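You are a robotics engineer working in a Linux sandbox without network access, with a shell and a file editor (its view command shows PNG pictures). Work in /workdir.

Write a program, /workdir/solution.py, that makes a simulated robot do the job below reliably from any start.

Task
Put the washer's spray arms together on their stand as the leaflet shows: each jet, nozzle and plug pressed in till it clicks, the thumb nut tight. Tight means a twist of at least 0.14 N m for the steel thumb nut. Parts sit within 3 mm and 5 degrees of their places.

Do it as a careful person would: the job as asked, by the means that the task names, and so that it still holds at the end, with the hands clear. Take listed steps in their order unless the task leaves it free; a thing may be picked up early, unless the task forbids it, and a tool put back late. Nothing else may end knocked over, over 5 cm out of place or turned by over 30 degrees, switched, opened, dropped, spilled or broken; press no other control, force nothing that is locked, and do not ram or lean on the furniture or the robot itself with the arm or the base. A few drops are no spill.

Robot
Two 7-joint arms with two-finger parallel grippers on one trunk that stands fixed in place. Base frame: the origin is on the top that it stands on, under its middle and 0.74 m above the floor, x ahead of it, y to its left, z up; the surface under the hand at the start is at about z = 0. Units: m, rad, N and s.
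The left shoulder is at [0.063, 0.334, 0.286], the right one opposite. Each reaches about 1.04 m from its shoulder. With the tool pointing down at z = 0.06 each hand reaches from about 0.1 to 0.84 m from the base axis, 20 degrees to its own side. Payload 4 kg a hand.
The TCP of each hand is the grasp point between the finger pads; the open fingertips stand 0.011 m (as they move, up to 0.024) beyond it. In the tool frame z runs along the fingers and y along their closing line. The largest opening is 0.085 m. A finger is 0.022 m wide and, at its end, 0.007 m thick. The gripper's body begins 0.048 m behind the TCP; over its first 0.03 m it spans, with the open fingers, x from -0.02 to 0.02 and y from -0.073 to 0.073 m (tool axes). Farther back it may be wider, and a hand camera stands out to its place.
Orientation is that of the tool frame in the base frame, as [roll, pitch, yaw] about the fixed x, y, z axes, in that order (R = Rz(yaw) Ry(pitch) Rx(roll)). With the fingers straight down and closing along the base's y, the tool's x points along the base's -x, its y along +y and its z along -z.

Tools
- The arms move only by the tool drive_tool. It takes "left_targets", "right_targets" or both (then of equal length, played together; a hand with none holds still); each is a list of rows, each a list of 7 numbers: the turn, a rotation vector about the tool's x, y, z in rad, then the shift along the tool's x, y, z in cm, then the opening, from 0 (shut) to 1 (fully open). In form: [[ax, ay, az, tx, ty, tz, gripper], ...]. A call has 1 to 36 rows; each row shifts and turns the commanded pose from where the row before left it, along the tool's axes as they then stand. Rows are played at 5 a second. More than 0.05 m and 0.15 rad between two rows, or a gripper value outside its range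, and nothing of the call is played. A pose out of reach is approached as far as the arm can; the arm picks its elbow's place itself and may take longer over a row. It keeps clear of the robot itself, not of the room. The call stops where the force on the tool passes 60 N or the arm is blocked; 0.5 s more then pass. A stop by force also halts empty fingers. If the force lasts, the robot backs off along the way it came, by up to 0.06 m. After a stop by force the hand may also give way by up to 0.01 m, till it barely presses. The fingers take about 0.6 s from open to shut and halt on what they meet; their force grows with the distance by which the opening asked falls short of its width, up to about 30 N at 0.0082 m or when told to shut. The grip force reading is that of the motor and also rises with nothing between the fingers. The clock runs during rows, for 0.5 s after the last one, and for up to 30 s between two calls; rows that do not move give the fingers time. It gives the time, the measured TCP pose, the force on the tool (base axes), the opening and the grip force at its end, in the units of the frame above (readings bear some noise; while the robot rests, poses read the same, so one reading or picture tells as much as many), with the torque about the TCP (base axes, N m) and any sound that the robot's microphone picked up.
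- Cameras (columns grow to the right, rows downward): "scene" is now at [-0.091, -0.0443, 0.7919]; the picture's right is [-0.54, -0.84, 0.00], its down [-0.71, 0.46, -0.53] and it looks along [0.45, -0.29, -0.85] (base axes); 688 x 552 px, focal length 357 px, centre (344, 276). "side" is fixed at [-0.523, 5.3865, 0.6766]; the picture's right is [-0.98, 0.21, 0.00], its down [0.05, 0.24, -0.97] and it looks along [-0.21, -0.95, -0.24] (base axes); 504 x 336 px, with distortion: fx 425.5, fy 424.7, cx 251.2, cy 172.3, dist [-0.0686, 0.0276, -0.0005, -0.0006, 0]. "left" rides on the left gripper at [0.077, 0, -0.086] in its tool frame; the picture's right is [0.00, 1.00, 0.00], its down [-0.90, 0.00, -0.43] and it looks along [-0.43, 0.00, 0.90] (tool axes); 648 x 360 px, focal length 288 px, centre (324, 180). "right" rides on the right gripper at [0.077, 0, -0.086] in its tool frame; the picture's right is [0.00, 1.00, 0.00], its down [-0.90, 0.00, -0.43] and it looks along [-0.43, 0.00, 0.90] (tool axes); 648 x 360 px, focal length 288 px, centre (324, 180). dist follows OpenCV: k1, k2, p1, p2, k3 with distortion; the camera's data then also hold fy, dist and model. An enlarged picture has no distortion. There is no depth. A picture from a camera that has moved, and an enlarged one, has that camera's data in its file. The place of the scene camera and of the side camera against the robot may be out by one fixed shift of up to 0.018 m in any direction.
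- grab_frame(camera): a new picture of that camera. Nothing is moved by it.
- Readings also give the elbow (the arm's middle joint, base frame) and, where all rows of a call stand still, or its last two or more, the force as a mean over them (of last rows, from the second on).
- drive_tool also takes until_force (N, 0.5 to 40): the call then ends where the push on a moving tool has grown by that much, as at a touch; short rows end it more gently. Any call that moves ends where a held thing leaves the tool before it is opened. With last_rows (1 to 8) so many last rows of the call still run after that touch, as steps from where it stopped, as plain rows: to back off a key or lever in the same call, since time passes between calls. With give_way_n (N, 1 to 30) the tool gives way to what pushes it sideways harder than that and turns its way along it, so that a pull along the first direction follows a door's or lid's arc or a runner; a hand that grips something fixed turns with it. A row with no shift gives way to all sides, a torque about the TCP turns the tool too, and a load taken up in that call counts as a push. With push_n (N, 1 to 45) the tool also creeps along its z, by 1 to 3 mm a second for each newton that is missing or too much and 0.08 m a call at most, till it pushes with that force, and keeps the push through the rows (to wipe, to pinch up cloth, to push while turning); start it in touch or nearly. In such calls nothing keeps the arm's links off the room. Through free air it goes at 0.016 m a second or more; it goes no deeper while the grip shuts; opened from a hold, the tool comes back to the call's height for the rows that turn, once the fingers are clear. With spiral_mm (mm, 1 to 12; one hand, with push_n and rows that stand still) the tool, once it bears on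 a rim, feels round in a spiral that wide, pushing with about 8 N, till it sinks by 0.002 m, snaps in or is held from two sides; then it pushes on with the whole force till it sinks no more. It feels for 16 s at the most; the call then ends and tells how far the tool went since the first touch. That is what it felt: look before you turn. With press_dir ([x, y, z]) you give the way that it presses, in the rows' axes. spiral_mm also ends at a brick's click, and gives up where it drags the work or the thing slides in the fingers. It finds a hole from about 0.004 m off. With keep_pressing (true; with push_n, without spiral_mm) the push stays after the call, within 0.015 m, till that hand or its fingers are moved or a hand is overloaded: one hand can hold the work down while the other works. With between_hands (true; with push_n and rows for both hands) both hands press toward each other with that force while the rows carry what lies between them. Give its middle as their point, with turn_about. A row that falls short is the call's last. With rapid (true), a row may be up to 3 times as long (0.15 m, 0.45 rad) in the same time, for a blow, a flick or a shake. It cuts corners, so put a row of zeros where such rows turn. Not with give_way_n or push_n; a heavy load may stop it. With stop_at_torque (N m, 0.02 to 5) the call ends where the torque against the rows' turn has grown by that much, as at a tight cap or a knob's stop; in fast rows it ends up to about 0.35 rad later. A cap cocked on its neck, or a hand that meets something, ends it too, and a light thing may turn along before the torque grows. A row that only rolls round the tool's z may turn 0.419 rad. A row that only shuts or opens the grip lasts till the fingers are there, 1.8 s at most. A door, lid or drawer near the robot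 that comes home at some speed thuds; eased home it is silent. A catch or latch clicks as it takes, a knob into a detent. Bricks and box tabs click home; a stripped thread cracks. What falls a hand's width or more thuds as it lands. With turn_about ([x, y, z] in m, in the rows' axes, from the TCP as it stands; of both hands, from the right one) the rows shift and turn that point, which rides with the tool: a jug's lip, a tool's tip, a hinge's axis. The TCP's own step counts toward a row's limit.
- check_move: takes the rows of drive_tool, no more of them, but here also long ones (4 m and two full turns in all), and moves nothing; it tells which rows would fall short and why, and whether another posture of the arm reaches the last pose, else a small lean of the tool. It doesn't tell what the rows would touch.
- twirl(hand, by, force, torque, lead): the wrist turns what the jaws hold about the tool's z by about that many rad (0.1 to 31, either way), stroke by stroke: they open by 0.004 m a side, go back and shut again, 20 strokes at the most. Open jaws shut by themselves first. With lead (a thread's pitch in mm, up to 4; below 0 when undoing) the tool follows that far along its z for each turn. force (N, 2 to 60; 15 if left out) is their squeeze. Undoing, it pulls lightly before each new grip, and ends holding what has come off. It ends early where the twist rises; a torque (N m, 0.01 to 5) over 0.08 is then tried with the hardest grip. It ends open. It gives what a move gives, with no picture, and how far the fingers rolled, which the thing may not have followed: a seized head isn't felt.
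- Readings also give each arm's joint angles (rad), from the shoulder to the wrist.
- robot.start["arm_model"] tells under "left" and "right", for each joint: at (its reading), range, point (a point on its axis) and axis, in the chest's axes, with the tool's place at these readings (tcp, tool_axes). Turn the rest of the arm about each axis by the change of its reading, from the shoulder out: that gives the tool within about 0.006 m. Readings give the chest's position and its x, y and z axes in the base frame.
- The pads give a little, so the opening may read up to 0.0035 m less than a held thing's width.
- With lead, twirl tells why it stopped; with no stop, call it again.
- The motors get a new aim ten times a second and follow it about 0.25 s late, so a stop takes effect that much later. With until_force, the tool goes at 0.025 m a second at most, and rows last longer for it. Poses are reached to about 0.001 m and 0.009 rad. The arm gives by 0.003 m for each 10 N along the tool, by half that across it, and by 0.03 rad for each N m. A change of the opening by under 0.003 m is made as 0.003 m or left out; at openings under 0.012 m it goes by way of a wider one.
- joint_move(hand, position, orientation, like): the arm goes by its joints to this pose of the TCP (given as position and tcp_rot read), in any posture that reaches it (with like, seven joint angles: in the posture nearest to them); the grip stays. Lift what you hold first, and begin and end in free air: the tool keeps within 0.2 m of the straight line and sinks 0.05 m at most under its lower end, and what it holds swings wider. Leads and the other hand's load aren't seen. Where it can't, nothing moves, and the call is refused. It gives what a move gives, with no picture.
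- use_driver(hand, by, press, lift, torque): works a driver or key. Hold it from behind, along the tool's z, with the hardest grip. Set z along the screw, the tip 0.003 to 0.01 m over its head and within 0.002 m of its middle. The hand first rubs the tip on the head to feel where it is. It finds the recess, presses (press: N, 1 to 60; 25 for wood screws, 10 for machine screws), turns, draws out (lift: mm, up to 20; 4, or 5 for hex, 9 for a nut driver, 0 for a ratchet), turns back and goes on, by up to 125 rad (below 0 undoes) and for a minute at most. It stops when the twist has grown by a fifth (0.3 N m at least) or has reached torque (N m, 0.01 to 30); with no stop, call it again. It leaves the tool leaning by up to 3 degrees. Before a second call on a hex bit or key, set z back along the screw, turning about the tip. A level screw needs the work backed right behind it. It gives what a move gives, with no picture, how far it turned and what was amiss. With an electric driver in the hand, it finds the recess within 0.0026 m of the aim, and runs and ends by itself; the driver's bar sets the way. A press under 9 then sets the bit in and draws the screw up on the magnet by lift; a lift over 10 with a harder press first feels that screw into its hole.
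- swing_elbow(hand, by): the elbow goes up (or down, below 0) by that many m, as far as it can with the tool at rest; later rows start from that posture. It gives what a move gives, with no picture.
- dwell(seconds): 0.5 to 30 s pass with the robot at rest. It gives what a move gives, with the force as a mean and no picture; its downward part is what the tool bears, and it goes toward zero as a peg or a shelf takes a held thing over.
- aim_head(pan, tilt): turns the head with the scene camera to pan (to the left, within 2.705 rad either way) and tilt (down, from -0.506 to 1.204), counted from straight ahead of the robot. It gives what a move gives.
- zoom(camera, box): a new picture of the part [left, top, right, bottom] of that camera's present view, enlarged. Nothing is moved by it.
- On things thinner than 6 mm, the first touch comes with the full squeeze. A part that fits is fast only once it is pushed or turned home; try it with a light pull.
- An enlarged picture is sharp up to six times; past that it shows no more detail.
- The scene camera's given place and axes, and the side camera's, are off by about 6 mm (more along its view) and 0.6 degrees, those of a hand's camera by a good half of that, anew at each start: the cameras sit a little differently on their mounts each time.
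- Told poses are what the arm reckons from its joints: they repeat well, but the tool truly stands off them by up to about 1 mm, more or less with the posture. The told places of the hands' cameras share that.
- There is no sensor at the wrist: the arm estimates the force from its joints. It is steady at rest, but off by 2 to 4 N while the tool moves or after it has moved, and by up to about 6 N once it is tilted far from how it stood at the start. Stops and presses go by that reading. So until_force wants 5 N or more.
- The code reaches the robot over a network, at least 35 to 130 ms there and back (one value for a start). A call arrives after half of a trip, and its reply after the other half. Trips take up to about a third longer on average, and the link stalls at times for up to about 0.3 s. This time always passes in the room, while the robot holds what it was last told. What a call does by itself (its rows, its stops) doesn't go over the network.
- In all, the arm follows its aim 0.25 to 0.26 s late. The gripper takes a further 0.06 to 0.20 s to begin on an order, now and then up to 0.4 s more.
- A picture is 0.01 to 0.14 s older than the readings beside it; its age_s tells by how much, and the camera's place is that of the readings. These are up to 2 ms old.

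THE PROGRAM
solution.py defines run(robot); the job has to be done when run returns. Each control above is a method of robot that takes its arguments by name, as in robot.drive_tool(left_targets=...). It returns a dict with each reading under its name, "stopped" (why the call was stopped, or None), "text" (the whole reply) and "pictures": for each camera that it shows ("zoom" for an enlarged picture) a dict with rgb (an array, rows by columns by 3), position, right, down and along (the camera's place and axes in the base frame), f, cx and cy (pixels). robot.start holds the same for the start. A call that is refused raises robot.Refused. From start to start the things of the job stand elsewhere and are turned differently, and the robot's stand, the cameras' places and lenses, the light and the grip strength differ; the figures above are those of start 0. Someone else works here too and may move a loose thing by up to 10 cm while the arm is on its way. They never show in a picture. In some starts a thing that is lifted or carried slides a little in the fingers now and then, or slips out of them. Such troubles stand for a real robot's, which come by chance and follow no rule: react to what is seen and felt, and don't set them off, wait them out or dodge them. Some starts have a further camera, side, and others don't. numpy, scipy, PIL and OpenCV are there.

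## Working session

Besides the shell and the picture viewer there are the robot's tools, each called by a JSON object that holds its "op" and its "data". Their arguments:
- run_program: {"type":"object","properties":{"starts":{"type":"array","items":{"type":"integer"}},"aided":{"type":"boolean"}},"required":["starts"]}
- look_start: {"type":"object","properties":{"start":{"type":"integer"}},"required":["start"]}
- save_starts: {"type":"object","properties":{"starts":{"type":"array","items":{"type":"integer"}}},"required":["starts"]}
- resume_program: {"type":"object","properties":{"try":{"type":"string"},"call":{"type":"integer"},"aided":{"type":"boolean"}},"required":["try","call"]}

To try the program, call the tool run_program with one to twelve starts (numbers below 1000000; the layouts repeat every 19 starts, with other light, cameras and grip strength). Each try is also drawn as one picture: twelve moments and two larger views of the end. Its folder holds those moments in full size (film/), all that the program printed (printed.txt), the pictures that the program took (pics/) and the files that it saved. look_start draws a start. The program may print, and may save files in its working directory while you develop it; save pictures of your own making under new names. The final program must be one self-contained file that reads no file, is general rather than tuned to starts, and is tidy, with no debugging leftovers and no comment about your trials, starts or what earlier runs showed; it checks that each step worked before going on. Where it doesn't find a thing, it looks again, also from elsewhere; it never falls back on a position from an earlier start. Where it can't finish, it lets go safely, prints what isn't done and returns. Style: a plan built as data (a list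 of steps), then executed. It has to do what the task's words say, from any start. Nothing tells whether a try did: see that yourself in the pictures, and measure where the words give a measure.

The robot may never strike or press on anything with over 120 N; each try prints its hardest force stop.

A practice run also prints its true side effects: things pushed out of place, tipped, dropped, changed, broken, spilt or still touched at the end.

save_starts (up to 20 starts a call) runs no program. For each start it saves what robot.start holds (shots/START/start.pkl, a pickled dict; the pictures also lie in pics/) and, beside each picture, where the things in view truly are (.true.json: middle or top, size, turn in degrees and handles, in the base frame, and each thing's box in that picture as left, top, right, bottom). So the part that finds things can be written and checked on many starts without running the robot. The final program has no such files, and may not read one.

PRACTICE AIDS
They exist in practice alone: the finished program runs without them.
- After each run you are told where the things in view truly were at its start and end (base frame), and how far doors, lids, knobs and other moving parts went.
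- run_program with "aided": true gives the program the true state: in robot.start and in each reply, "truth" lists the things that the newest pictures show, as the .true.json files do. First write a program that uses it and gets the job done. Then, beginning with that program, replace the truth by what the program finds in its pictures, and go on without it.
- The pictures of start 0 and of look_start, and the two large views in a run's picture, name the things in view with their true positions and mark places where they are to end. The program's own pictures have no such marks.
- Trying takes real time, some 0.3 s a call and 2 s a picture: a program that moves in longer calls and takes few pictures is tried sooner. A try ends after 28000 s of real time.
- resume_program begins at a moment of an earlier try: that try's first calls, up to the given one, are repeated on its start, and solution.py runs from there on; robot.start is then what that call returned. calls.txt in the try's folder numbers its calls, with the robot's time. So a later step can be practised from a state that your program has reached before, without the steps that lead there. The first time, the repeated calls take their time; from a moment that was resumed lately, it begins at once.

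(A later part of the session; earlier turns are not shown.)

View /workdir/pics/m.png

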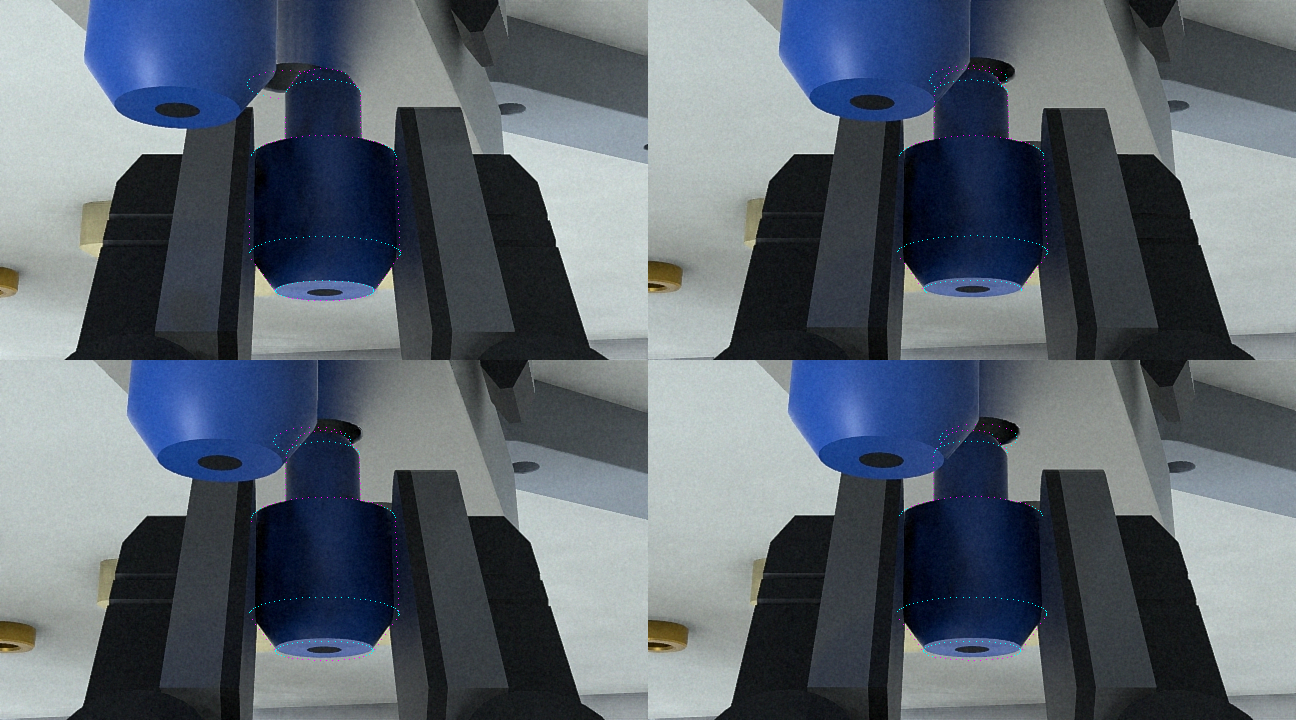

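```bash
cd /workdir; cat /tmp/mock/all0.txt; ps aux | grep -c mock; wc -l src/*; cat dev/stop.py
```

```text
2 0 OK calls 416 clock 837 cpu 86 slips 0 moves 3 {}
7
    14 src/00_head.py
   113 src/10_geometry.py
   111 src/20_view.py
    98 src/30_solids.py
   106 src/32_shapes.py
   119 src/34_fit.py
   137 src/40_robot_model.py
   101 src/42_router.py
   156 src/50_parts.py
   101 src/52_bench.py
   187 src/54_detect.py
   265 src/60_arm.py
   115 src/62_grasps.py
   101 src/70_scout.py
   243 src/72_planner.py
    60 src/74_gauges.py
   407 src/80_fitter.py
   101 src/90_plan.py
  2535 total
STOP_AT = -1
```

```bash
cd /workdir; cat /tmp/h.py; cat src/74_gauges*
```

```text
exec(open('dev/env.py').read())
def measure_hole(bench,view,seat,shown):
    rim=bore(0,0,0,4.65 if seat.kind is not NOZZLE else 3.7,0.0004)
    screen=Solids(moved(STAND.solids,bench.stand)+solids_of(t for t in bench.fitted+bench.loose if t.kind.form!='bar'))
    starts=[shown]+scan(rim,[shown],[view],(.003,.003,0),.0004,screen,count=2)
    return best_fit(rim,starts,[view],freedom((.002,.002,0)),screen,(6,4,3,2),shown,0.02)
ims=[];rows=[]
for run in ('038_start1','038_start2','038_start5','038_start6'):
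    log=open('runs/%s/log.txt'%run).read().split('\n')
    H=[d for d in states(run,('hold','seat'))]
    for h,s in zip(H,H[1:]):
        if h['tag']!='hold' or s['tag']!='seat' or s['seat'].kind.form!='peg': continue
        i=[k for k,l in enumerate(log) if 'seat pic %d '%s['pic'] in l][0]
        if ' sound' not in log[i+1]: continue
        nxt=[l for l in log[i+2:i+12] if 'bear' in l or 'stuck' in l]
        v=view_of(s);shown=s['result'].pose;r=measure_hole(s['bench'],v,s['seat'],shown)
        d=(r.pose.p-shown.p)*1000
        print(run[-1],s['pic'],s['seat'].kind.name[:4],'sup %.2f seen %.2f'%(r.support,r.seen),np.round(d[:2],1),'sz %.1f'%r.state[-1],len(nxt[0].split())-4,nxt[0].split()[-1],nxt[1].split()[-1] if 'stuck' in nxt[1] else 'RIM')
        rows.append((np.linalg.norm(d),v,shown,r.pose,s['seat']))
rows.sort(key=lambda r:-r[0])
for _,v,a,b,seat in rows[:12]:
    rim=bore(0,0,0,4.65 if seat.kind is not NOZZLE else 3.7,0.0004);im=np.clip(v.rgb*1.4,0,255).astype(np.uint8)
    for p,c in ((a,(255,255,0)),(b,(0,255,0))):
        for u,w in v.pixels(p.out(rim.creases[:,0])): im[int(np.clip(round(w),0,359)),int(np.clip(round(u),0,647))]=c
    u,w=v.pixels(b.p);x0=int(np.clip(u-110,0,428));y0=int(np.clip(w-70,0,220));ims.append(cv2.resize(im[y0:y0+140,x0:x0+220],None,fx=1.5,fy=1.5))
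sheet(ims,4)
# ---------------------------------------------------------------- measuring at the stand

TOPPLED = 0.72


def measure_hold(arm, view, screen=()):
    """How the held part truly lies between the fingers."""
    held = arm.held
    screen = finger_solids(arm.width) + palm_solids(arm.width) + moved(screen, arm.pose.inverse())
    own = view.seen_from(arm.pose, Solids(screen))
    pads = Pose((0.0, 0.0, fingertip(arm.width) - 0.008))
    pitches = np.linspace(-0.09, 0.09, 7) if held.kind.form == "bar" else np.linspace(-0.4, 0.4, 9)
    poses = [pads * Pose(R=about_y(pitch)) * pads.inverse() * held.pose for pitch in pitches]
    starts = [held.pose] + scan(held.kind.shape, poses, [own], (0.006, 0.0, 0.006), 0.0008, count=3)
    skew, size_doubt = (0.05, 0.04) if held.kind.form == "peg" else (0.01, 0.01)
    twists = freedom((0.0012, 0.0004, 0.0012), (skew, 0.1, skew))
    return best_fit(held.kind.shape, starts, [own], twists, None, (12, 8, 5, 3, 2), held.pose, size_doubt)


def measure_seat(bench, view, seat):
    """Where a view shows a seat: by the arm that has the hole, or by the stand and what sits on its spindle."""
    if seat.kind.form == "peg":
        last = max(number for number, thing in enumerate(bench.fitted) if thing.kind.form == "bar")
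        marks = bench.fitted[last:]
        twists = freedom((0.001, 0.001, 0.0007), (0.003, 0.003, 0.01))
    else:
        marks = [thing for thing in bench.fitted if thing.kind.form == "washer"][-1:]
        twists = freedom((0.0015, 0.0015, 0.0007), (0.002, 0.002, 0.005))
    frame = Pose(seat.pose.p)
    shapes = [thing.kind.shape.at(frame.inverse() * thing.pose) for thing in marks]
    others = solids_of(thing for thing in bench.fitted + bench.loose if thing not in marks)
    if seat.kind.form == "peg":
        others += moved(STAND.solids, bench.stand)
    else:
        shapes.append(STAND.at(frame.inverse() * bench.stand))
    shape, screen = sum(shapes[1:], shapes[0]), Solids(others)
    starts = [frame] + scan(shape, [frame], [view], (0.004, 0.004, 0.0), 0.0008, screen, count=2)
    result = best_fit(shape, starts, [view], twists, screen, prior=frame)
    return result._replace(pose=result.pose * frame.inverse() * seat.pose)


def measure_seated(bench, view, seat, most):
    """A part on its spindle or in its hole, no more than `most` over its seat; the seat; and the height between."""
    covered = copy.copy(view)
    covered.screen = Solids(view.screen.members + seat.solids() + moved(seat.solids(), Pose(most * UP / 2)))
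    shown = measure_seat(bench, covered, seat).pose
    screen = Solids(moved(STAND.solids, bench.stand) + solids_of(bench.fitted + bench.loose))
    starts = scan(seat.kind.shape, [shown.raised(most / 2)], [view], (0, 0, most / 2 + 0.001), 0.0006, screen, count=3)
    result = best_fit(seat.kind.shape, starts, [view], freedom((0.0004, 0.0004, 0.002), (0.03, 0.03, 0.01)), screen)
    ends = [(side * seat.kind.half_length * (seat.kind.form == "bar"), 0.0, 0.0) for side in (1, -1)]
    return result, shown, float(shown.into(result.pose.out(ends))[:, 2].max())


def measure_toppled(view, seat):
    """A peg that has keeled over in the mouth of its hole."""
    lift = seat.kind.radius * math.sin(TOPPLED)
    leaning = Pose((0.001 + lift * math.tan(TOPPLED), 0.0, lift), about_y(TOPPLED))
    starts = scan(seat.kind.shape, [seat.pose * flat_pose(0, 0, yaw) * leaning for yaw in YAWS], [view],
                  (0.003, 0.003, 0.0), 0.0008, count=4)
    return best_fit(seat.kind.shape, starts, [view], freedom((0.001, 0.001, 0.0005), (0.1, 0.1, 0.1)))
```

```bash
cd /workdir; cat src/80_fitter.py
```

```text
# ---------------------------------------------------------------- handling the parts

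TOUCH, PRESS = 8.0, 26.0
CATCH = 2000.0  # what a peg's catch resists with, in N for each m of depth
NUT_TORQUE, NUT_PITCH = 0.25, 1.25
HOME = 0.0035  # how high over its seat a picture may show a part that is home


class Fitter:
    """Takes parts, lays them down, and fits them."""

    def __init__(self, bench, arms, scout):
        self.bench, self.arms, self.scout = bench, arms, scout
        self.shunned = []
        self.placed = None
        self.clicks_before = self.misses = 0
        self.has_searched = False

    def planner(self, extra=()):
        return Planner(self.bench, self.arms, self.shunned, list(extra) + solids_of(filter(None, [self.placed])))

    @property
    def holder(self):
        return next((arm for arm in self.arms if arm.held), None)

    def approach(self, move, opening=None):
        """Go to a move's hover; a move to which there is no way is shunned from then on."""
        move.arm.take_turn()
        arrived = move.arm.travel(move.hover, opening, solids_of(filter(None, [self.placed])))
        arrived = arrived and move.arm.can_slide(move.pose)
        if not arrived:
            self.shunned += [move] * 3
        return arrived

    def reach(self, choose, what):
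        """Go to the hover of the best move to which there is a way."""
        for _ in range(8):
            move = choose()
            if move is None:
                break
            if self.approach(move, None if move.arm.held else move.opening):
                return move
        raise Setback(f"there is no way to {what}")

    # taking and laying down

    def fetch(self, choose, what):
        """Go to the part that `choose` names, look at it closely, and take it once the picture bears it out."""
        bench, fresh, looker = self.bench, [], None
        for _ in range(10):
            move = choose()
            if move is None:
                break
            arm, thing, before = move.arm, move.thing, list(bench.loose)
            is_confirmed = thing in fresh and arm is looker and arm.pose.is_near(move.hover, 0.02, 0.45)
            if not self.approach(move, move.opening):
                continue
            if not is_confirmed:
                self.scout.take_in([arm.look_at(thing.points, 0.03)], thing)
            elif move.grasp:
                return self.grip(move)
            else:
                self.sweep(move)
            fresh, looker = [one for one in bench.loose if one not in before], arm
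            count = sum(one.kind is thing.kind for one in before)
            if len(bench.of_kind(thing.kind)) < count:
                self.scout.search(thing.kind, count, thing.middle)
        raise Setback(f"there is no way to take {what}")

    def sweep(self, move):
        arm = move.arm
        if arm.feel(move.pose, TOUCH) > 0.004:
            self.give_up(move, f"the fingers met something by the {move.thing.kind.name}")
        self.bench.loose.remove(move.thing)
        arm.feel(move.pose.shifted(move.way), TOUCH)
        arm.slide(move.pose, 0.015)
        arm.slide(move.hover)

    def grip(self, move):
        arm, name = move.arm, move.thing.kind.name
        if arm.feel(move.pose, TOUCH) > 0.004:
            self.give_up(move, f"the fingers met something by the {name}")
        arm.set_grip(0.0)
        if not -0.0045 < arm.width - move.grasp.width < 0.003:
            arm.set_grip(move.opening)
            self.give_up(move, f"the fingers did not close on the {name}")
        arm.held, arm.opening, self.has_searched = held_by(move), move.grasp.width, False
        self.bench.loose.remove(move.thing)
        arm.slide(arm.pose.shifted(0.03 * unit(move.hover.p - move.pose.p)), 0.015)
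        return arm

    def give_up(self, move, reason):
        self.shunned.append(move)
        move.arm.slide(move.hover)
        raise Setback(reason)

    def lay_down(self, arm, berths):
        def choose():
            planner = self.planner()
            return planner.best(planner.layings(arm, arm.held, arm.opening, berths, arm.pose))

        move = self.reach(choose, f"lay down the {arm.held.kind.name}")
        arm.feel(move.pose, TOUCH)
        arm.held = None
        self.bench.loose.append(move.thing)
        arm.set_grip(move.opening)
        arm.slide(move.hover)

    def take(self, seat):
        """Get a part for a seat into a hand that can fit it; by way of the table where it lies awkwardly."""
        bench, kind = self.bench, seat.kind

        @functools.lru_cache(maxsize=1)
        def berths():
            return self.planner().berths(seat, self.holder.pose.p if self.holder else bench.of_kind(kind)[0].middle)

        def choose():
            planner, things = self.planner(), bench.of_kind(kind)
            direct = planner.direct_pick(things, seat)
            least = min((cost for cost in planner.seat_costs.values() if cost is not None), default=0.0)
            if not things or direct and direct.cost < least + (4.0 if kind.form == "bar" else 2.6):
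                return direct
            return (planner.shifting_pick(things, berths()) or direct) if direct else planner.way_out(things, berths())

        for _ in range(4):
            if not self.has_searched and choose() is None:
                self.has_searched = True
                self.scout.search(kind, len(bench.of_kind(kind)) + 1)
            if not bench.of_kind(kind):
                raise Setback(f"no {kind.name} is to be seen")
            arm, planner = self.fetch(choose, f"the {kind.name}"), self.planner()
            if planner.best(planner.seatings(arm, arm.held, arm.opening, seat)):
                return arm
            self.lay_down(arm, berths())
        raise Setback(f"the {kind.name} cannot be held so that it fits")

    # fitting

    def sight(self, arm, seat, screen=()):
        """Take a picture of the held part and its seat, and note how the part lies in the fingers.
        Gives the view and the seat's pose in it, which is None unless both showed well."""
        mouth = seat.pose.p + UP * (0.0 if seat.kind.form == "peg" else seat_hover(seat) - 0.04)
        view = arm.look_at(np.vstack([arm.pose.out(arm.held.points), mouth]), 0.009)
        hold = measure_hold(arm, view, screen)
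        if hold.support > 0.3:
            arm.held = Thing(seat.kind, hold.pose)
        view.screen = arm.screen()
        shown = measure_seat(self.bench, view, seat)
        return view, shown.pose if hold.support > 0.3 and shown.support > 0.25 else None

    def line_up(self, arm, seat):
        """Bring the held part over its seat, till a picture of both shows it there. Gives the move that is left."""
        kind, error, shown = seat.kind, Pose(), None
        for _ in range(8):
            planner = self.planner()
            move = planner.best(planner.seatings(arm, arm.held, arm.opening, seat))
            if move is None:
                break
            move = move._replace(pose=error * move.pose, hover=error * move.hover)
            is_lined_up = shown and arm.pose.is_near(move.hover, 0.002, 0.02 if kind.form == "bar" else 0.05)
            if not self.approach(move):
                continue
            if is_lined_up:
                return move
            shown = self.sight(arm, seat)[1]
            if shown:
                turned = about_z(wrap(shown.yaw - seat.pose.yaw) * (kind.form == "bar"))
                error = Pose(shown.p, turned) * Pose(-seat.pose.p)
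            else:
                self.shunned.append(move)
        raise Setback(f"the {kind.name} could not be lined up")

    def push_course(self, seat, depth, straighten=0.0):
        """Where the head of a peg that is `depth` in its hole has to go sideways under a push: onto the hole's axis,
        and outward as a spray arm tips over its saddle."""
        outward = (seat.pose.p - self.bench.stand.p) * LEVEL
        distance, _, saddle_height = np.array(SADDLES[seat.kind is NOZZLE][:3]) / 1000
        lever, height = np.linalg.norm(outward) - distance - SADDLE_HALF, seat.pose.p[2] + 0.019 - saddle_height

        def course(gone, load):
            dip = gone - max(min(load / CATCH, 0.7 * seat.kind.stem) - depth, 0.0) - 0.0004
            tilt = np.clip(dip / lever, 0.0, 0.09) if lever > 0.015 else 0.0
            return straighten * min(load / 6, 1.0) + tilt * height * unit(outward)

        return course

    def sound(self, arm, seat):
        """With the held peg's tip resting on the spray arm, a picture leaves no doubt about its distance.
        Gives the tool's pose that has the tip in the hole's mouth, or None."""
        with arm.under_load():
            view, shown = self.sight(arm, seat)
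            tool = arm.pose
        if shown is None:
            return None
        tip = (tool * arm.held.pose).out((0.0, 0.0, -seat.kind.stem))
        on_arm = view.on_plane(view.pixels(tip), shown.p[2])
        arm.held = Thing(seat.kind, arm.held.pose.shifted(tool.R.T @ (on_arm - tip)))
        return tool.shifted(shown.p - on_arm) if np.linalg.norm(shown.p - on_arm) < 0.008 else None

    def insert(self, arm, move, seat):
        """Set the held peg down on its hole's rim to find the way in, and push it in till it sticks.
        Gives its height over the seat, or None."""
        kind, gap = seat.kind, 0.0015
        mouth = move.hover.shifted(0.0035 * unit(move.hover.R[:, 1] * LEVEL) - HOVER_GAP * UP)
        for attempt in range(4):
            arm.move([arm.pose.at_height(mouth.p[2] + gap + 0.002), mouth.raised(gap + 0.002), mouth.raised(gap)])
            for sunk, load in arm.bear_down(arm.held.middle, self.push_course(seat, 0.0), 0.0):
                is_on_rim = load > 3.5 and sunk - gap < (0.0005 if attempt else 0.004)
                if is_on_rim or load > 11.5 or sunk - gap > 0.009 or self.clicks > self.clicks_before:
                    break
            if not is_on_rim:
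                return max(kind.stem + gap - sunk, kind.stem - load / CATCH) if self.is_stuck(arm, seat) else None
            mouth = self.sound(arm, seat)
            if mouth is None:
                break
        return None

    def is_stuck(self, arm, seat):
        """Tell from a picture whether the held peg stands upright in its hole."""
        with arm.under_load():
            shown = self.sight(arm, seat, solids_of(self.bench.fitted))[1]
            peg = arm.pose * arm.held.pose
        return shown is not None and peg.R[2, 2] > 0.98 and np.linalg.norm((peg.p - shown.p) * LEVEL) < 0.004

    def thread(self, arm, move, seat):
        """Lower the held part on the spindle, till it is so low that it may be let go. Gives its height, or None."""
        kind = seat.kind
        for offset in (0.0, 0.0016, -0.0016):
            aside = offset * heading(yaw_and_lean(move.pose)[0])
            arm.slide(arm.pose.at_height(move.hover.p[2] - 0.012))
            arm.slide(move.hover.shifted(aside - 0.015 * UP))
            for _ in range(1 if kind is NUT else 2):
                arm.feel(move.pose.shifted(aside * (kind is NUT)), TOUCH, 0.002 if kind is NUT else 0.005)
                height = seat_hover(seat) + arm.measured().p[2] + arm.drift[2] - move.hover.p[2]
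                if height < (0.0065 if kind.form == "bar" else 0.0085 if kind is NUT else 0.0115):
                    return height
        return None

    def put(self, arm, seat):
        """Leave the held part in its hole or on the spindle."""
        kind, self.clicks_before = seat.kind, self.clicks
        move = self.line_up(arm, seat)
        height = (self.insert if kind.form == "peg" else self.thread)(arm, move, seat)
        if height is None:
            arm.slide(arm.pose.at_height(move.hover.p[2]))
            self.shunned.append(move)
            raise Setback(f"the {kind.name} does not go in")
        self.placed, arm.held = Thing(kind, seat.pose.raised(max(height, 0.0))), None
        arm.set_grip(move.opening)
        arm.slide(arm.pose.at_height(move.hover.p[2] + 0.012 * (kind.form == "peg")))

    def gauge(self, arm, seat):
        """Look at the placed part; gives its pose as it shows, the seat's, and how high it stands over its seat.
        It counts as lost once it has not shown from three sides."""
        kind = seat.kind
        most = kind.stem + 0.002 if kind.form == "peg" else 0.016
        view = arm.look_at(np.vstack([seat.points, seat.points + most * UP]), 0.018)
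        result, shown, height = measure_seated(self.bench, view, seat, most)
        if result.support * min(1.0, result.seen / 0.3) > 0.35:
            self.placed, self.misses = Thing(kind, seat.pose.raised(max(height, 0.0))), 0
            return result.pose, shown, height
        toppled = kind.form == "peg" and measure_toppled(view, seat)
        if toppled and toppled.support > 0.45:
            self.pull_out(Thing(kind, toppled.pose), seat)
            raise Setback(f"the {kind.name} has keeled over")
        self.shunned += [Move(0.0, arm, Pose(arm.pose.p, about_z(angle) @ arm.pose.R).raised(-0.015), None, 0.0)
                         for angle in np.linspace(-0.5, 0.5, 7)]
        self.misses += 1
        if self.misses == 3:
            self.placed, self.misses, self.shunned = None, 0, []
            self.scout.search(kind, len(self.bench.of_kind(kind)) + 1, seat.pose.p)
        raise Setback(f"the {kind.name} does not show in its place")

    def pull_out(self, thing, seat):
        """Take back a part that sits askew in its hole or on the spindle."""
        self.placed = None
        self.bench.loose.append(thing)
        berths = self.planner().berths(seat, seat.pose.p)
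        self.grip(self.reach(lambda: self.planner().shifting_pick([thing], berths), f"take out the {thing.kind.name}"))

    def press(self, seat):
        """Press the placed peg with the shut fingers till it clicks; where it binds, rock it under the load.
        Tells whether it has clicked and feels home."""
        def choose():
            planner = self.planner()
            return planner.best(planner.presses(self.placed))

        move, crown = self.reach(choose, f"press the {seat.kind.name}"), (0.0, 0.0, seat.kind.height)
        arm, planned, has_clicked = move.arm, self.placed.pose.out(crown), self.clicks > self.clicks_before
        peg, shown, height = self.gauge(arm, seat)
        straighten = np.clip((shown.p - peg.out(crown)) * LEVEL, -0.002, 0.002)
        touch = move.pose.shifted(peg.out(crown) - planned).raised(-0.002)
        arm.move([touch.raised(0.005), touch.raised(0.003)])
        course = self.push_course(seat, seat.kind.stem - height, straighten)
        tip = move.pose.into(planned + 0.002 * UP)
        for sunk, load in arm.bear_down(tip, course, 0.6):
            is_done = load > 7 if has_clicked else self.clicks > self.clicks_before
            if is_done or load > PRESS or sunk > height + 0.013:
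                break
        pressed = arm.pose
        for radius in (0.0015, 0.003, 0.0045):
            if self.clicks == self.clicks_before and load > PRESS:
                arm.move([pressed.shifted(radius * heading(angle)) for angle in YAWS[::2]] + [pressed])
        felt = arm.measured().out(tip)[2] + arm.drift[2] - shown.out(crown)[2]
        arm.slide(touch.raised(0.026), 0.015)
        return self.clicks > self.clicks_before and felt < 0.0025

    def twirl(self, arm, place, by):
        """Turn the nut for some strokes, with the tool set upright at a place."""
        arm.slide(Pose(place, tool_axes(yaw_and_lean(arm.pose)[0])), 0.015)
        reply = arm.call("twirl", hand=arm.side, by=by, force=20.0, torque=NUT_TORQUE * (1 if by > 0 else 3),
                         lead=math.copysign(NUT_PITCH, by))
        arm.resume()
        arm.grip = arm.opening = arm.width
        return reply

    def tighten(self, seat):
        """Turn the placed nut till it goes no further under the torque. Tells whether it is then home."""
        move = self.reach(lambda: self.planner().best(self.planner().turnings(seat)), "turn the thumb nut")
        arm, is_tight = move.arm, False
        place = move.pose.p + (self.gauge(arm, seat)[1].p - seat.pose.p) * LEVEL
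        for _ in range(8):
            reply = self.twirl(arm, place, 31.0)
            is_tight = "torque asked" in (reply["stopped"] or "") and reply.get("fingers rolled", 0.0) < 1.5
            if is_tight:
                break
        arm.slide(arm.pose.at_height(move.hover.p[2]))
        if self.gauge(arm, seat)[-1] < HOME:
            return is_tight
        self.undo(arm, place, seat)
        return False

    def undo(self, arm, place, seat):
        """Turn back a nut that has stuck on its way down, and take it off."""
        for _ in range(4):
            self.twirl(arm, place + 0.004 * UP, -31.0)
            if arm.width < 2 * NUT.radius + 0.003:
                self.placed, arm.grip = None, 0.0
                arm.held = Thing(NUT, Pose((0.0, 0.0, fingertip(arm.width)), TOOL_DOWN))
                break
        arm.slide(arm.pose.at_height(place[2] + 0.04), 0.015)

    def check(self, seat, arm):
        """Tell from a picture whether the placed part is home on the spindle; if not, take it back."""
        arm = arm or self.reach(lambda: self.planner().best(self.planner().viewings(seat)), f"see the {seat.kind.name}").arm
        pose, _, height = self.gauge(arm, seat)
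        if height > HOME:
            self.pull_out(Thing(seat.kind, pose), seat)
        return height <= HOME

    @property
    def clicks(self):
        return sum(arm.clicks for arm in self.arms)

    def fit_part(self, seat):
        kind, arm = seat.kind, None
        self.recover(seat, is_due=True)
        if self.placed is None:
            arm = self.take(seat)
            self.put(arm, seat)
        if not (self.press(seat) if kind.form == "peg" else self.tighten(seat) if kind is NUT else self.check(seat, arm)):
            raise Setback(f"the {kind.name} is not home")
        self.placed, self.shunned = None, []
        self.bench.fitted.append(seat)

    def recover(self, seat, is_due=False):
        """Empty the hands after a setback. A part that was due and was lost by its seat may have dropped onto it."""
        arm = self.holder
        if arm is None:
            return
        part = Thing(arm.held.kind, arm.pose * arm.held.pose)
        arm.set_grip(0.0)
        if arm.width > 0.003:
            is_on_spindle = np.linalg.norm((part.pose.p - self.bench.stand.p) * LEVEL) < 0.012
            arm.slide(arm.pose.raised(max(0.015, (SPINDLE_TOP + 0.02 - part.foot) * is_on_spindle)), 0.015)
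            self.lay_down(arm, self.planner().berths(Thing(part.kind, seat.pose), part.middle))
            return
        print(f"the {part.kind.name} has slipped from the fingers")
        arm.held, arm.opening = None, 0.0
        if is_due and np.linalg.norm((part.pose.p - seat.pose.p) * LEVEL) < 0.012:
            self.placed = seat
        else:
            self.scout.search(part.kind, len(self.bench.of_kind(part.kind)) + 1, part.middle)

    def let_go(self, seat):
        """Empty the hands for good: at a berth, or else on whatever lies below."""
        try:
            self.recover(seat)
        except Setback:
            arm = self.holder
            if arm is not None:
                arm.feel(arm.pose.at_height(0.0), TOUCH)
                arm.held = None
                arm.set_grip(arm.opening + 0.01)
                arm.slide(arm.pose.raised(0.04))

    def free(self, seat, future):
        """Move away the parts for a seat that the solids yet to come would shut in."""
        def shut_in():
            return self.planner(future).shut_in(seat.kind)

        self.recover(seat)
        for _ in self.bench.of_kind(seat.kind):
            if shut_in():
                berths = self.planner(future).berths(seat, shut_in()[0].middle)
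                arm = self.fetch(lambda: self.planner().way_out(shut_in(), berths), f"the {seat.kind.name}")
                self.lay_down(arm, berths)
```

```bash
cd /workdir; cat src/90_plan.py src/72_planner.py
```

```text
# ---------------------------------------------------------------- the job

# A part, and its seat in the stand's frame: x, y and z in mm, and its turn.
Place = namedtuple("Place", "kind x y z yaw", defaults=(0.0,))

LEAFLET_ORDER = [
    Place(RING, 0, 0, 24),
    Place(WASH_ARM, 0, 0, 34, math.pi / 2),
    *[Place(kind, 0, side * y, 52) for kind, y in ((BLUE_JET, 55), (BLUE_JET, 90), (ORANGE_JET, 122), (PLUG, 154))
      for side in (1, -1)],
    Place(SLEEVE, 0, 0, 58),
    Place(RINSE_ARM, 0, 0, 80),
    *[Place(NOZZLE, side * x, 0, 96) for x in (58, 106) for side in (1, -1)],
    Place(BUSH, 0, 0, 96),
    Place(NUT, 0, 0, 104),
]


class Job:
    """The things that a step of the plan can do. Each raises a Setback if it has not worked."""

    def __init__(self, robot):
        self.robot, readings = robot, dict(robot.start)
        self.arms = [Arm(robot, side, readings) for side in ("left", "right")]
        for arm, other in zip(self.arms, self.arms[::-1]):
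            arm.other = other
        self.head_pans = itertools.cycle((None, 0.0, -0.6, 0.6))
        self.scout = self.fitter = self.seat = None
        self.seats = {}

    def find_stand(self):
        pan, picture = next(self.head_pans), self.robot.start["pictures"]["scene"]
        if pan is not None:
            self.arms[0].call("aim_head", pan=pan, tilt=0.95)
            picture = self.arms[0].call("grab_frame", camera="scene")["pictures"]["scene"]
        screen = Solids([solid for arm in self.arms for solid in arm.body() + [arm.foot]])
        bench = find_bench(View(picture, told_pose(picture), screen))
        if bench is None:
            raise Setback("the head's camera does not show the stand")
        for arm in self.arms:
            arm.take_bench(bench)
        self.scout = Scout(bench, self.arms)
        if not self.scout.place_stand():
            raise Setback("the hands' cameras do not show the stand")
        self.fitter = Fitter(bench, self.arms, self.scout)
        for place in LEAFLET_ORDER:
            pose = flat_pose(place.x / 1000, place.y / 1000, place.yaw, place.z / 1000)
            self.seats[place] = Thing(place.kind, bench.stand * pose)

    def find_parts(self):
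        self.scout.survey([place.kind for place in LEAFLET_ORDER])
        self.scout.calibrate()

    def make_room(self, kind):
        seats = list(self.seats.values())
        last = max(number for number, seat in enumerate(seats) if seat.kind is kind)
        self.seat = seats[last]
        self.fitter.free(self.seat, solids_of(seats[:last]))

    def fit(self, place):
        self.seat = self.seats[place]
        self.fitter.fit_part(self.seat)

    def withdraw(self):
        if self.fitter is None:
            return
        self.fitter.let_go(self.seat)
        for arm in sorted(self.arms, key=lambda arm: arm.pose.p[2]):
            if not (arm.park() or arm.travel(arm.pose.at_height(0.3))):
                raise Setback(f"the {arm.side} arm finds no way out of the work")


Step = namedtuple("Step", "what action arguments attempts is_needed", defaults=((), 4, True))

PLAN = [
    Step("find the stand", Job.find_stand, attempts=8),
    Step("find the parts", Job.find_parts),
    *[Step(f"keep the {kind.name} within reach", Job.make_room, (kind,), is_needed=False) for kind in KINDS[3:]],
    *[Step(f"fit the {place.kind.name}", Job.fit, (place,), attempts=12) for place in LEAFLET_ORDER],
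]
LAST_STEP = Step("take the hands away", Job.withdraw)


def carry_out(job, step):
    """Try a step till it works. Tells whether it did."""
    for _ in range(step.attempts):
        try:
            step.action(job, *step.arguments)
            return True
        except Setback as setback:
            print(f"{step.what}: {setback}")
    return False


def run(robot):
    job, undone = Job(robot), list(PLAN)
    while undone and (carry_out(job, undone[0]) or not undone[0].is_needed):
        undone.pop(0)
    if not carry_out(job, LAST_STEP):
        undone.append(LAST_STEP)
    print("Not done: " + "; ".join(step.what for step in undone) if undone else "The spray arms are put together.")
# ---------------------------------------------------------------- choosing arms, grasps and poses

HOVER_GAP = 0.008
DROP = 0.012  # how high over the table a part may be let go
ROUNDABOUT = 20.0  # the cost of a berth from which a part has to be moved once more

# The tool goes straight from `hover` to `pose` with the fingers at `opening`; from the hover its camera sees `watch`.
# It then takes the thing by a grasp, or else sweeps it along a way.
Move = namedtuple("Move", "cost arm pose hover opening watch thing grasp way", defaults=((), None, None, None))


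def seat_hover(seat):
    """How high over its seat a part is held to be lined up."""
    return seat.kind.stem + HOVER_GAP if seat.kind.form == "peg" else SPINDLE_TOP + 0.02 - seat.pose.p[2]


def held_by(move):
    """The thing that a move takes, in the tool's frame; a sleeve's upper end is the one toward the hand."""
    kind, pose = move.thing.kind, move.pose.inverse() * move.grasp.lie
    is_upside_down = kind is SLEEVE and pose.R[2, 2] > 0
    return Thing(kind, pose * Pose((0.0, 0.0, kind.height), about_y(math.pi)) if is_upside_down else pose)


def manner(move):
    """A key that is the same for all moves after which an arm holds a part alike."""
    held = held_by(move)
    return move.arm, *np.round(20 * held.axis), *np.round(500 * held.pose.p)


class Planner:
    """Ranks the moves that are possible on the bench as it is known now, with the other arm at home."""

    def __init__(self, bench, arms, shunned, extra=()):
        self.bench, self.shunned, self.extra = bench, shunned, list(extra)
        self.arms, self.feet = [arm for arm in arms if arm.is_calibrated], [arm.foot for arm in arms]
        self.obstacles = {arm: arm.obstacles(extra, arm.other.home) for arm in arms}
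        self.seat_costs = {}

    def journey(self, arm, pose):
        distance, angle = arm.pose.apart(pose)
        return 0.6 * min(distance, 0.3) + 0.25 * min(angle, 0.6) + 0.05 * angle + 0.4 * (not arm.other.is_parked)

    def strain(self, move):
        """What a move costs by its nearness to things and to the joints' ends; None if it cannot be made."""
        arm, (for_hand, for_links) = move.arm, self.obstacles[move.arm]
        ease = arm.ease(move.pose, for_links)
        if ease < 0.06 or hand_gap(move.pose, move.opening, for_hand) < 0.0003:
            return None
        ease, gap = min(ease, arm.ease(move.hover, for_links)), 0.005
        if ease < 0.06 or len(move.watch) and for_hand.hide(move.hover.out(arm.mount.p), move.watch).any():
            return None
        lifted = move.pose.shifted(0.005 * unit(move.hover.p - move.pose.p))
        for pose in [lifted] + straight(lifted, move.hover, 0.012):
            gap = min(gap, hand_gap(pose, move.opening, for_hand))
            if gap < 0.0003:
                return None
        failures = sum(one.arm is arm and one.pose.is_near(move.pose, 0.02, 0.1) for one in self.shunned)
        return 3 * max(0.0, 0.4 - ease) + 200 * (0.005 - gap) + 1.5 * failures if failures < 3 else None

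    def ranked(self, moves, strain=None):
        """The possible ones of the moves, the cheapest first; each is examined only when it may be next."""
        waiting = []
        for number, move in enumerate(sorted(moves, key=lambda move: move.cost)):
            while waiting and waiting[0][0] <= move.cost:
                yield heapq.heappop(waiting)[-1]
            extra = (strain or self.strain)(move)
            if extra is not None:
                heapq.heappush(waiting, (move.cost + extra, number, move._replace(cost=move.cost + extra)))
        yield from (entry[-1] for entry in sorted(waiting))

    def best(self, moves, strain=None):
        return next(self.ranked(moves, strain), None)

    # fitting

    def seatings(self, arm, held, width, seat, from_here=True):
        """Moves that bring a held part to its seat."""
        kind, tool = seat.kind, held.pose.inverse()
        if held.axis[2] > (-0.98 if kind is NUT else -0.5):
            return
        turns = (0.0, math.pi) if kind.form == "bar" else YAWS - yaw_and_lean(tool)[0] - seat.pose.yaw
        watch = seat.pose.out([0.004 * heading(a) + 0.0015 * UP for a in YAWS[::6]]) if kind.form == "peg" else ()
        for angle in turns:
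            goal = seat.pose * flat_pose(0, 0, angle)
            pose, short = placing(held, width, goal.raised(0.25 * kind.stem), seat.pose.p[2])
            if short < (0.75 * kind.stem - 0.003 if kind.form == "peg" else 0.004):
                hover = (goal * tool).raised(seat_hover(seat))
                yield Move(self.journey(arm, hover) if from_here else 0.0, arm, pose, hover, width + 0.007, watch)

    def seat_cost(self, move, seat):
        """What it costs to fit a part that was taken by this move; None if that cannot be done."""
        key = manner(move)
        if key not in self.seat_costs:
            best = self.best(self.seatings(move.arm, held_by(move), move.grasp.width, seat, from_here=False))
            self.seat_costs[key] = best and best.cost
        return self.seat_costs[key]

    def presses(self, peg):
        """Moves that set the shut fingers on the head of a peg that stands in its hole."""
        top = peg.pose.out((0.0, 0.0, peg.kind.height))
        for arm, yaw, lean in itertools.product(self.arms, YAWS, (0.0, 0.35, -0.35, 0.7, -0.7)):
            axes = tool_axes(yaw, lean)
            tip = (-np.sign(lean) * (PAD_HALF_WIDTH - 0.001), 0.0, fingertip(0.0))
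            pose = Pose(top + 0.002 * UP - axes @ tip, axes)
            hover = pose.raised(0.024)
            yield Move(self.journey(arm, hover) + 1.5 * abs(lean), arm, pose, hover, 0.0, [top + 0.002 * UP])

    def turnings(self, seat):
        """Moves that set the open fingers round the nut."""
        width = 2 * seat.kind.radius
        for arm, yaw in itertools.product(self.arms, YAWS):
            pose = Pose(seat.pose.p, tool_axes(yaw)).raised(0.004 + fingertip(width))
            yield Move(self.journey(arm, pose), arm, pose, pose.raised(0.036), width + 0.014)

    def viewings(self, seat):
        """Moves from which a camera shows a seat on the spindle."""
        for arm, yaw, lean in itertools.product(self.arms, YAWS, (-0.2, -0.4)):
            pose = Pose(seat.pose.p, tool_axes(yaw, lean)).at_height(SPINDLE_TOP + 0.04)
            watch = [seat.middle + (seat.kind.radius + 0.003) * heading(yaw)]
            yield Move(self.journey(arm, pose), arm, pose, pose, arm.opening, watch)

    # taking and laying down

    def picks(self, thing, source=all_grasps, from_here=True):
        """Moves that take a thing by the grasps of a source."""
        watch = [(*thing.middle[:2], thing.points[:, 2].max() + 0.001)]
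        rise = 0.09 if thing.kind.form == "bar" else 0.035
        level = self.bench.level_under(thing)
        for grasp in source(thing, level if thing.foot < level + 0.004 else thing.foot):
            hovers = [(0.0, grasp.pose.raised(rise))]
            if grasp.pose.R[2, 2] > -0.95:
                hovers.append((0.3, grasp.pose.shifted(-(rise + 0.01) * grasp.pose.R[:, 2])))
            for arm, (slanted, hover), (narrow, gap) in itertools.product(self.arms, hovers, ((0.0, 0.012), (0.3, 0.007))):
                cost = grasp.cost + slanted + narrow + (self.journey(arm, hover) if from_here else 0.0)
                yield Move(cost, arm, grasp.pose, hover, grasp.width + gap, watch, thing, grasp)

    def direct_pick(self, things, seat, from_here=True):
        """The best move that takes one of the things in such a way that it can be fitted at once."""
        def strain(move):
            costs = [self.seat_cost(move, seat)]
            costs += [self.strain(move)] if costs[0] is not None else []
            return None if None in costs else sum(costs)

        return self.best([move for thing in things for move in self.picks(thing, fitting_grasps, from_here)], strain)

    def berths(self, seat, origin):
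        """Free places on the table, each with the cost of going by it, where a part lies well to be fitted."""
        bench, kind, goal = self.bench, seat.kind, seat.pose.p
        solids = Solids(bench.solids() + self.extra + self.feet)
        spots = bench.stand.out(Chart(WORK_AREA[0] + 0.1, WORK_AREA[1] - 0.1, 0.04).points(0.0).reshape(-1, 3))
        spots = spots[solids.distances(spots).min(0) > 0.045]
        detours = np.linalg.norm(spots - origin, axis=1) + 1.3 * np.linalg.norm(spots - goal, axis=1)
        found = []
        for index in np.argsort(detours):
            for angle in YAWS[::2] if kind.form != "washer" else (0.0,):
                lying = resting(kind, spots[index], heading(angle), 0.0)
                thing = Thing(kind, lying if kind.form == "peg" else flat_pose(*spots[index, :2], angle))
                if solids.clearance(thing.points) > 0.025 and bench.holds(thing.points, 0.05).all():
                    pick = self.direct_pick([thing], seat, from_here=False)
                    found.append(((pick.cost if pick else ROUNDABOUT) + 2 * detours[index], thing))
            if sum(cost < ROUNDABOUT for cost, _ in found) > (25 if kind.form == "washer" else 90):
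                break
        return found

    def shut_in(self, kind):
        """The loose parts of a kind that lie too close to the extra solids to be taken with ease."""
        near = [thing for thing in self.bench.of_kind(kind) if Solids(self.extra).clearance(thing.points, 0, 0.1) < 0.1]
        picks = [self.best(self.picks(thing, from_here=False)) for thing in near]
        return [thing for thing, pick in zip(near, picks) if pick is None or pick.cost > 0.8]

    def layings(self, arm, held, width, berths, start, drop=DROP):
        """Moves that lay a held part down at one of the berths, letting go no more than `drop` over it."""
        for cost, berth in berths:
            if held.kind.form == "washer":
                goals = [berth.pose * flat_pose(0, 0, angle) for angle in YAWS[::3]]
            else:
                goals = rolled(held, berth.pose) if berth.is_lying else [berth.pose]
            for goal in goals:
                pose, short = placing(held, width, goal.raised(0.0003), 0.0)
                if short < drop:
                    yield Move(cost + 0.15 * start.apart(pose)[1] + 600 * short, arm, pose, pose.raised(0.03),
                               width + 0.01, (), Thing(held.kind, goal))

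    def shifting_pick(self, things, berths, source=all_grasps):
        """The best move that takes one of the things in such a way that it can be laid down at a berth; where that
        can be, right down and at a berth from which it can be fitted."""
        ranked = self.ranked(move for thing in things for move in self.picks(thing, source))
        handy = [berth for berth in berths if berth[0] < ROUNDABOUT]
        for moves, usable, drop in zip(itertools.tee(ranked, 3), (handy, handy, berths), (0.003, DROP, DROP)):
            tried = set()
            for move in moves:
                if manner(move) not in tried:
                    if self.best(self.layings(move.arm, held_by(move), move.grasp.width, usable, move.pose, drop)):
                        return move
                    tried.add(manner(move))
        return None

    def free_ways(self, thing):
        """The ways along which a thing, which this planner does not know of, may be pushed to where it can be taken."""
        solids, body = Solids(self.bench.solids() + self.extra), thing.points[thing.points[:, 2] > thing.foot + 0.003]
        for angle in YAWS[::2]:
            for length in np.arange(0.01, 0.11, 0.01):
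                after = Thing(thing.kind, thing.pose.shifted(length * heading(angle)))
                if solids.clearance(body + length * heading(angle)) < 0:
                    break
                if length > 0.025 and solids.clearance(after.points + 0.01 * UP) > 0.008:
                    if self.best(itertools.islice(self.picks(after, from_here=False), 200)):
                        yield (length + 0.01) * heading(angle)
                        break

    def sweeps(self, thing, ways):
        """Moves that set the shut fingers behind a thing, to push it along one of the ways."""
        level, top, fingers = self.bench.level_under(thing), thing.points[:, 2].max(), hand_balls(0)[0][0]
        middle = (thing.points.min(0) + thing.points.max(0)) / 2
        for way, turned, lean, aside in itertools.product(ways, (0.0, math.pi / 2, -math.pi / 2),
                                                          (0.0, 0.15, -0.15, 0.4, -0.4, 0.8, 1.1), (0.0, 0.007, -0.007)):
            angle = math.atan2(way[1], way[0])
            pose = pinch(middle + aside * heading(angle + math.pi / 2), level + 0.002, angle + turned, lean, 0.0)
            tips = pose.out(fingers)
            front = (tips[tips[:, 2] < top + 0.002] @ unit(way)).max()
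            pose = pose.shifted(((thing.points @ unit(way)).min() - front - 0.004) * unit(way))
            for arm, hover in itertools.product(self.arms, (pose.raised(0.035), pose.shifted(-0.045 * pose.R[:, 2]))):
                cost = 20 * np.linalg.norm(way) + abs(lean) + 50 * abs(aside) + self.journey(arm, hover)
                yield Move(cost, arm, pose, hover, 0.0, [(*middle[:2], top + 0.001)], thing, way=way)

    def freeing_sweep(self, thing):
        """The best move that pushes a thing which no grasp reaches to where one does."""
        with self.bench.without(thing):
            others = Planner(self.bench, self.arms, self.shunned, self.extra)
            ways = list(others.free_ways(thing))

        def strain(move):
            end, (for_hand, for_links) = move.pose.shifted(move.way), others.obstacles[move.arm]
            is_free = all(hand_gap(pose, 0.0, for_hand) > 0.0005 for pose in straight(move.pose, end, 0.008))
            return self.strain(move) if is_free and move.arm.ease(end, for_links) > 0.06 else None

        return self.best(self.sweeps(thing, ways), strain)

    def way_out(self, things, berths):
        """The best move that gets one of the things out of a tight spot: a pick, or else a sweep."""
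        small = [thing for thing in things if thing.kind.form != "bar"]
        return (self.shifting_pick(things, berths) or self.shifting_pick(small, berths, tight_grasps)
                or next(filter(None, map(self.freeing_sweep, small)), None))
```

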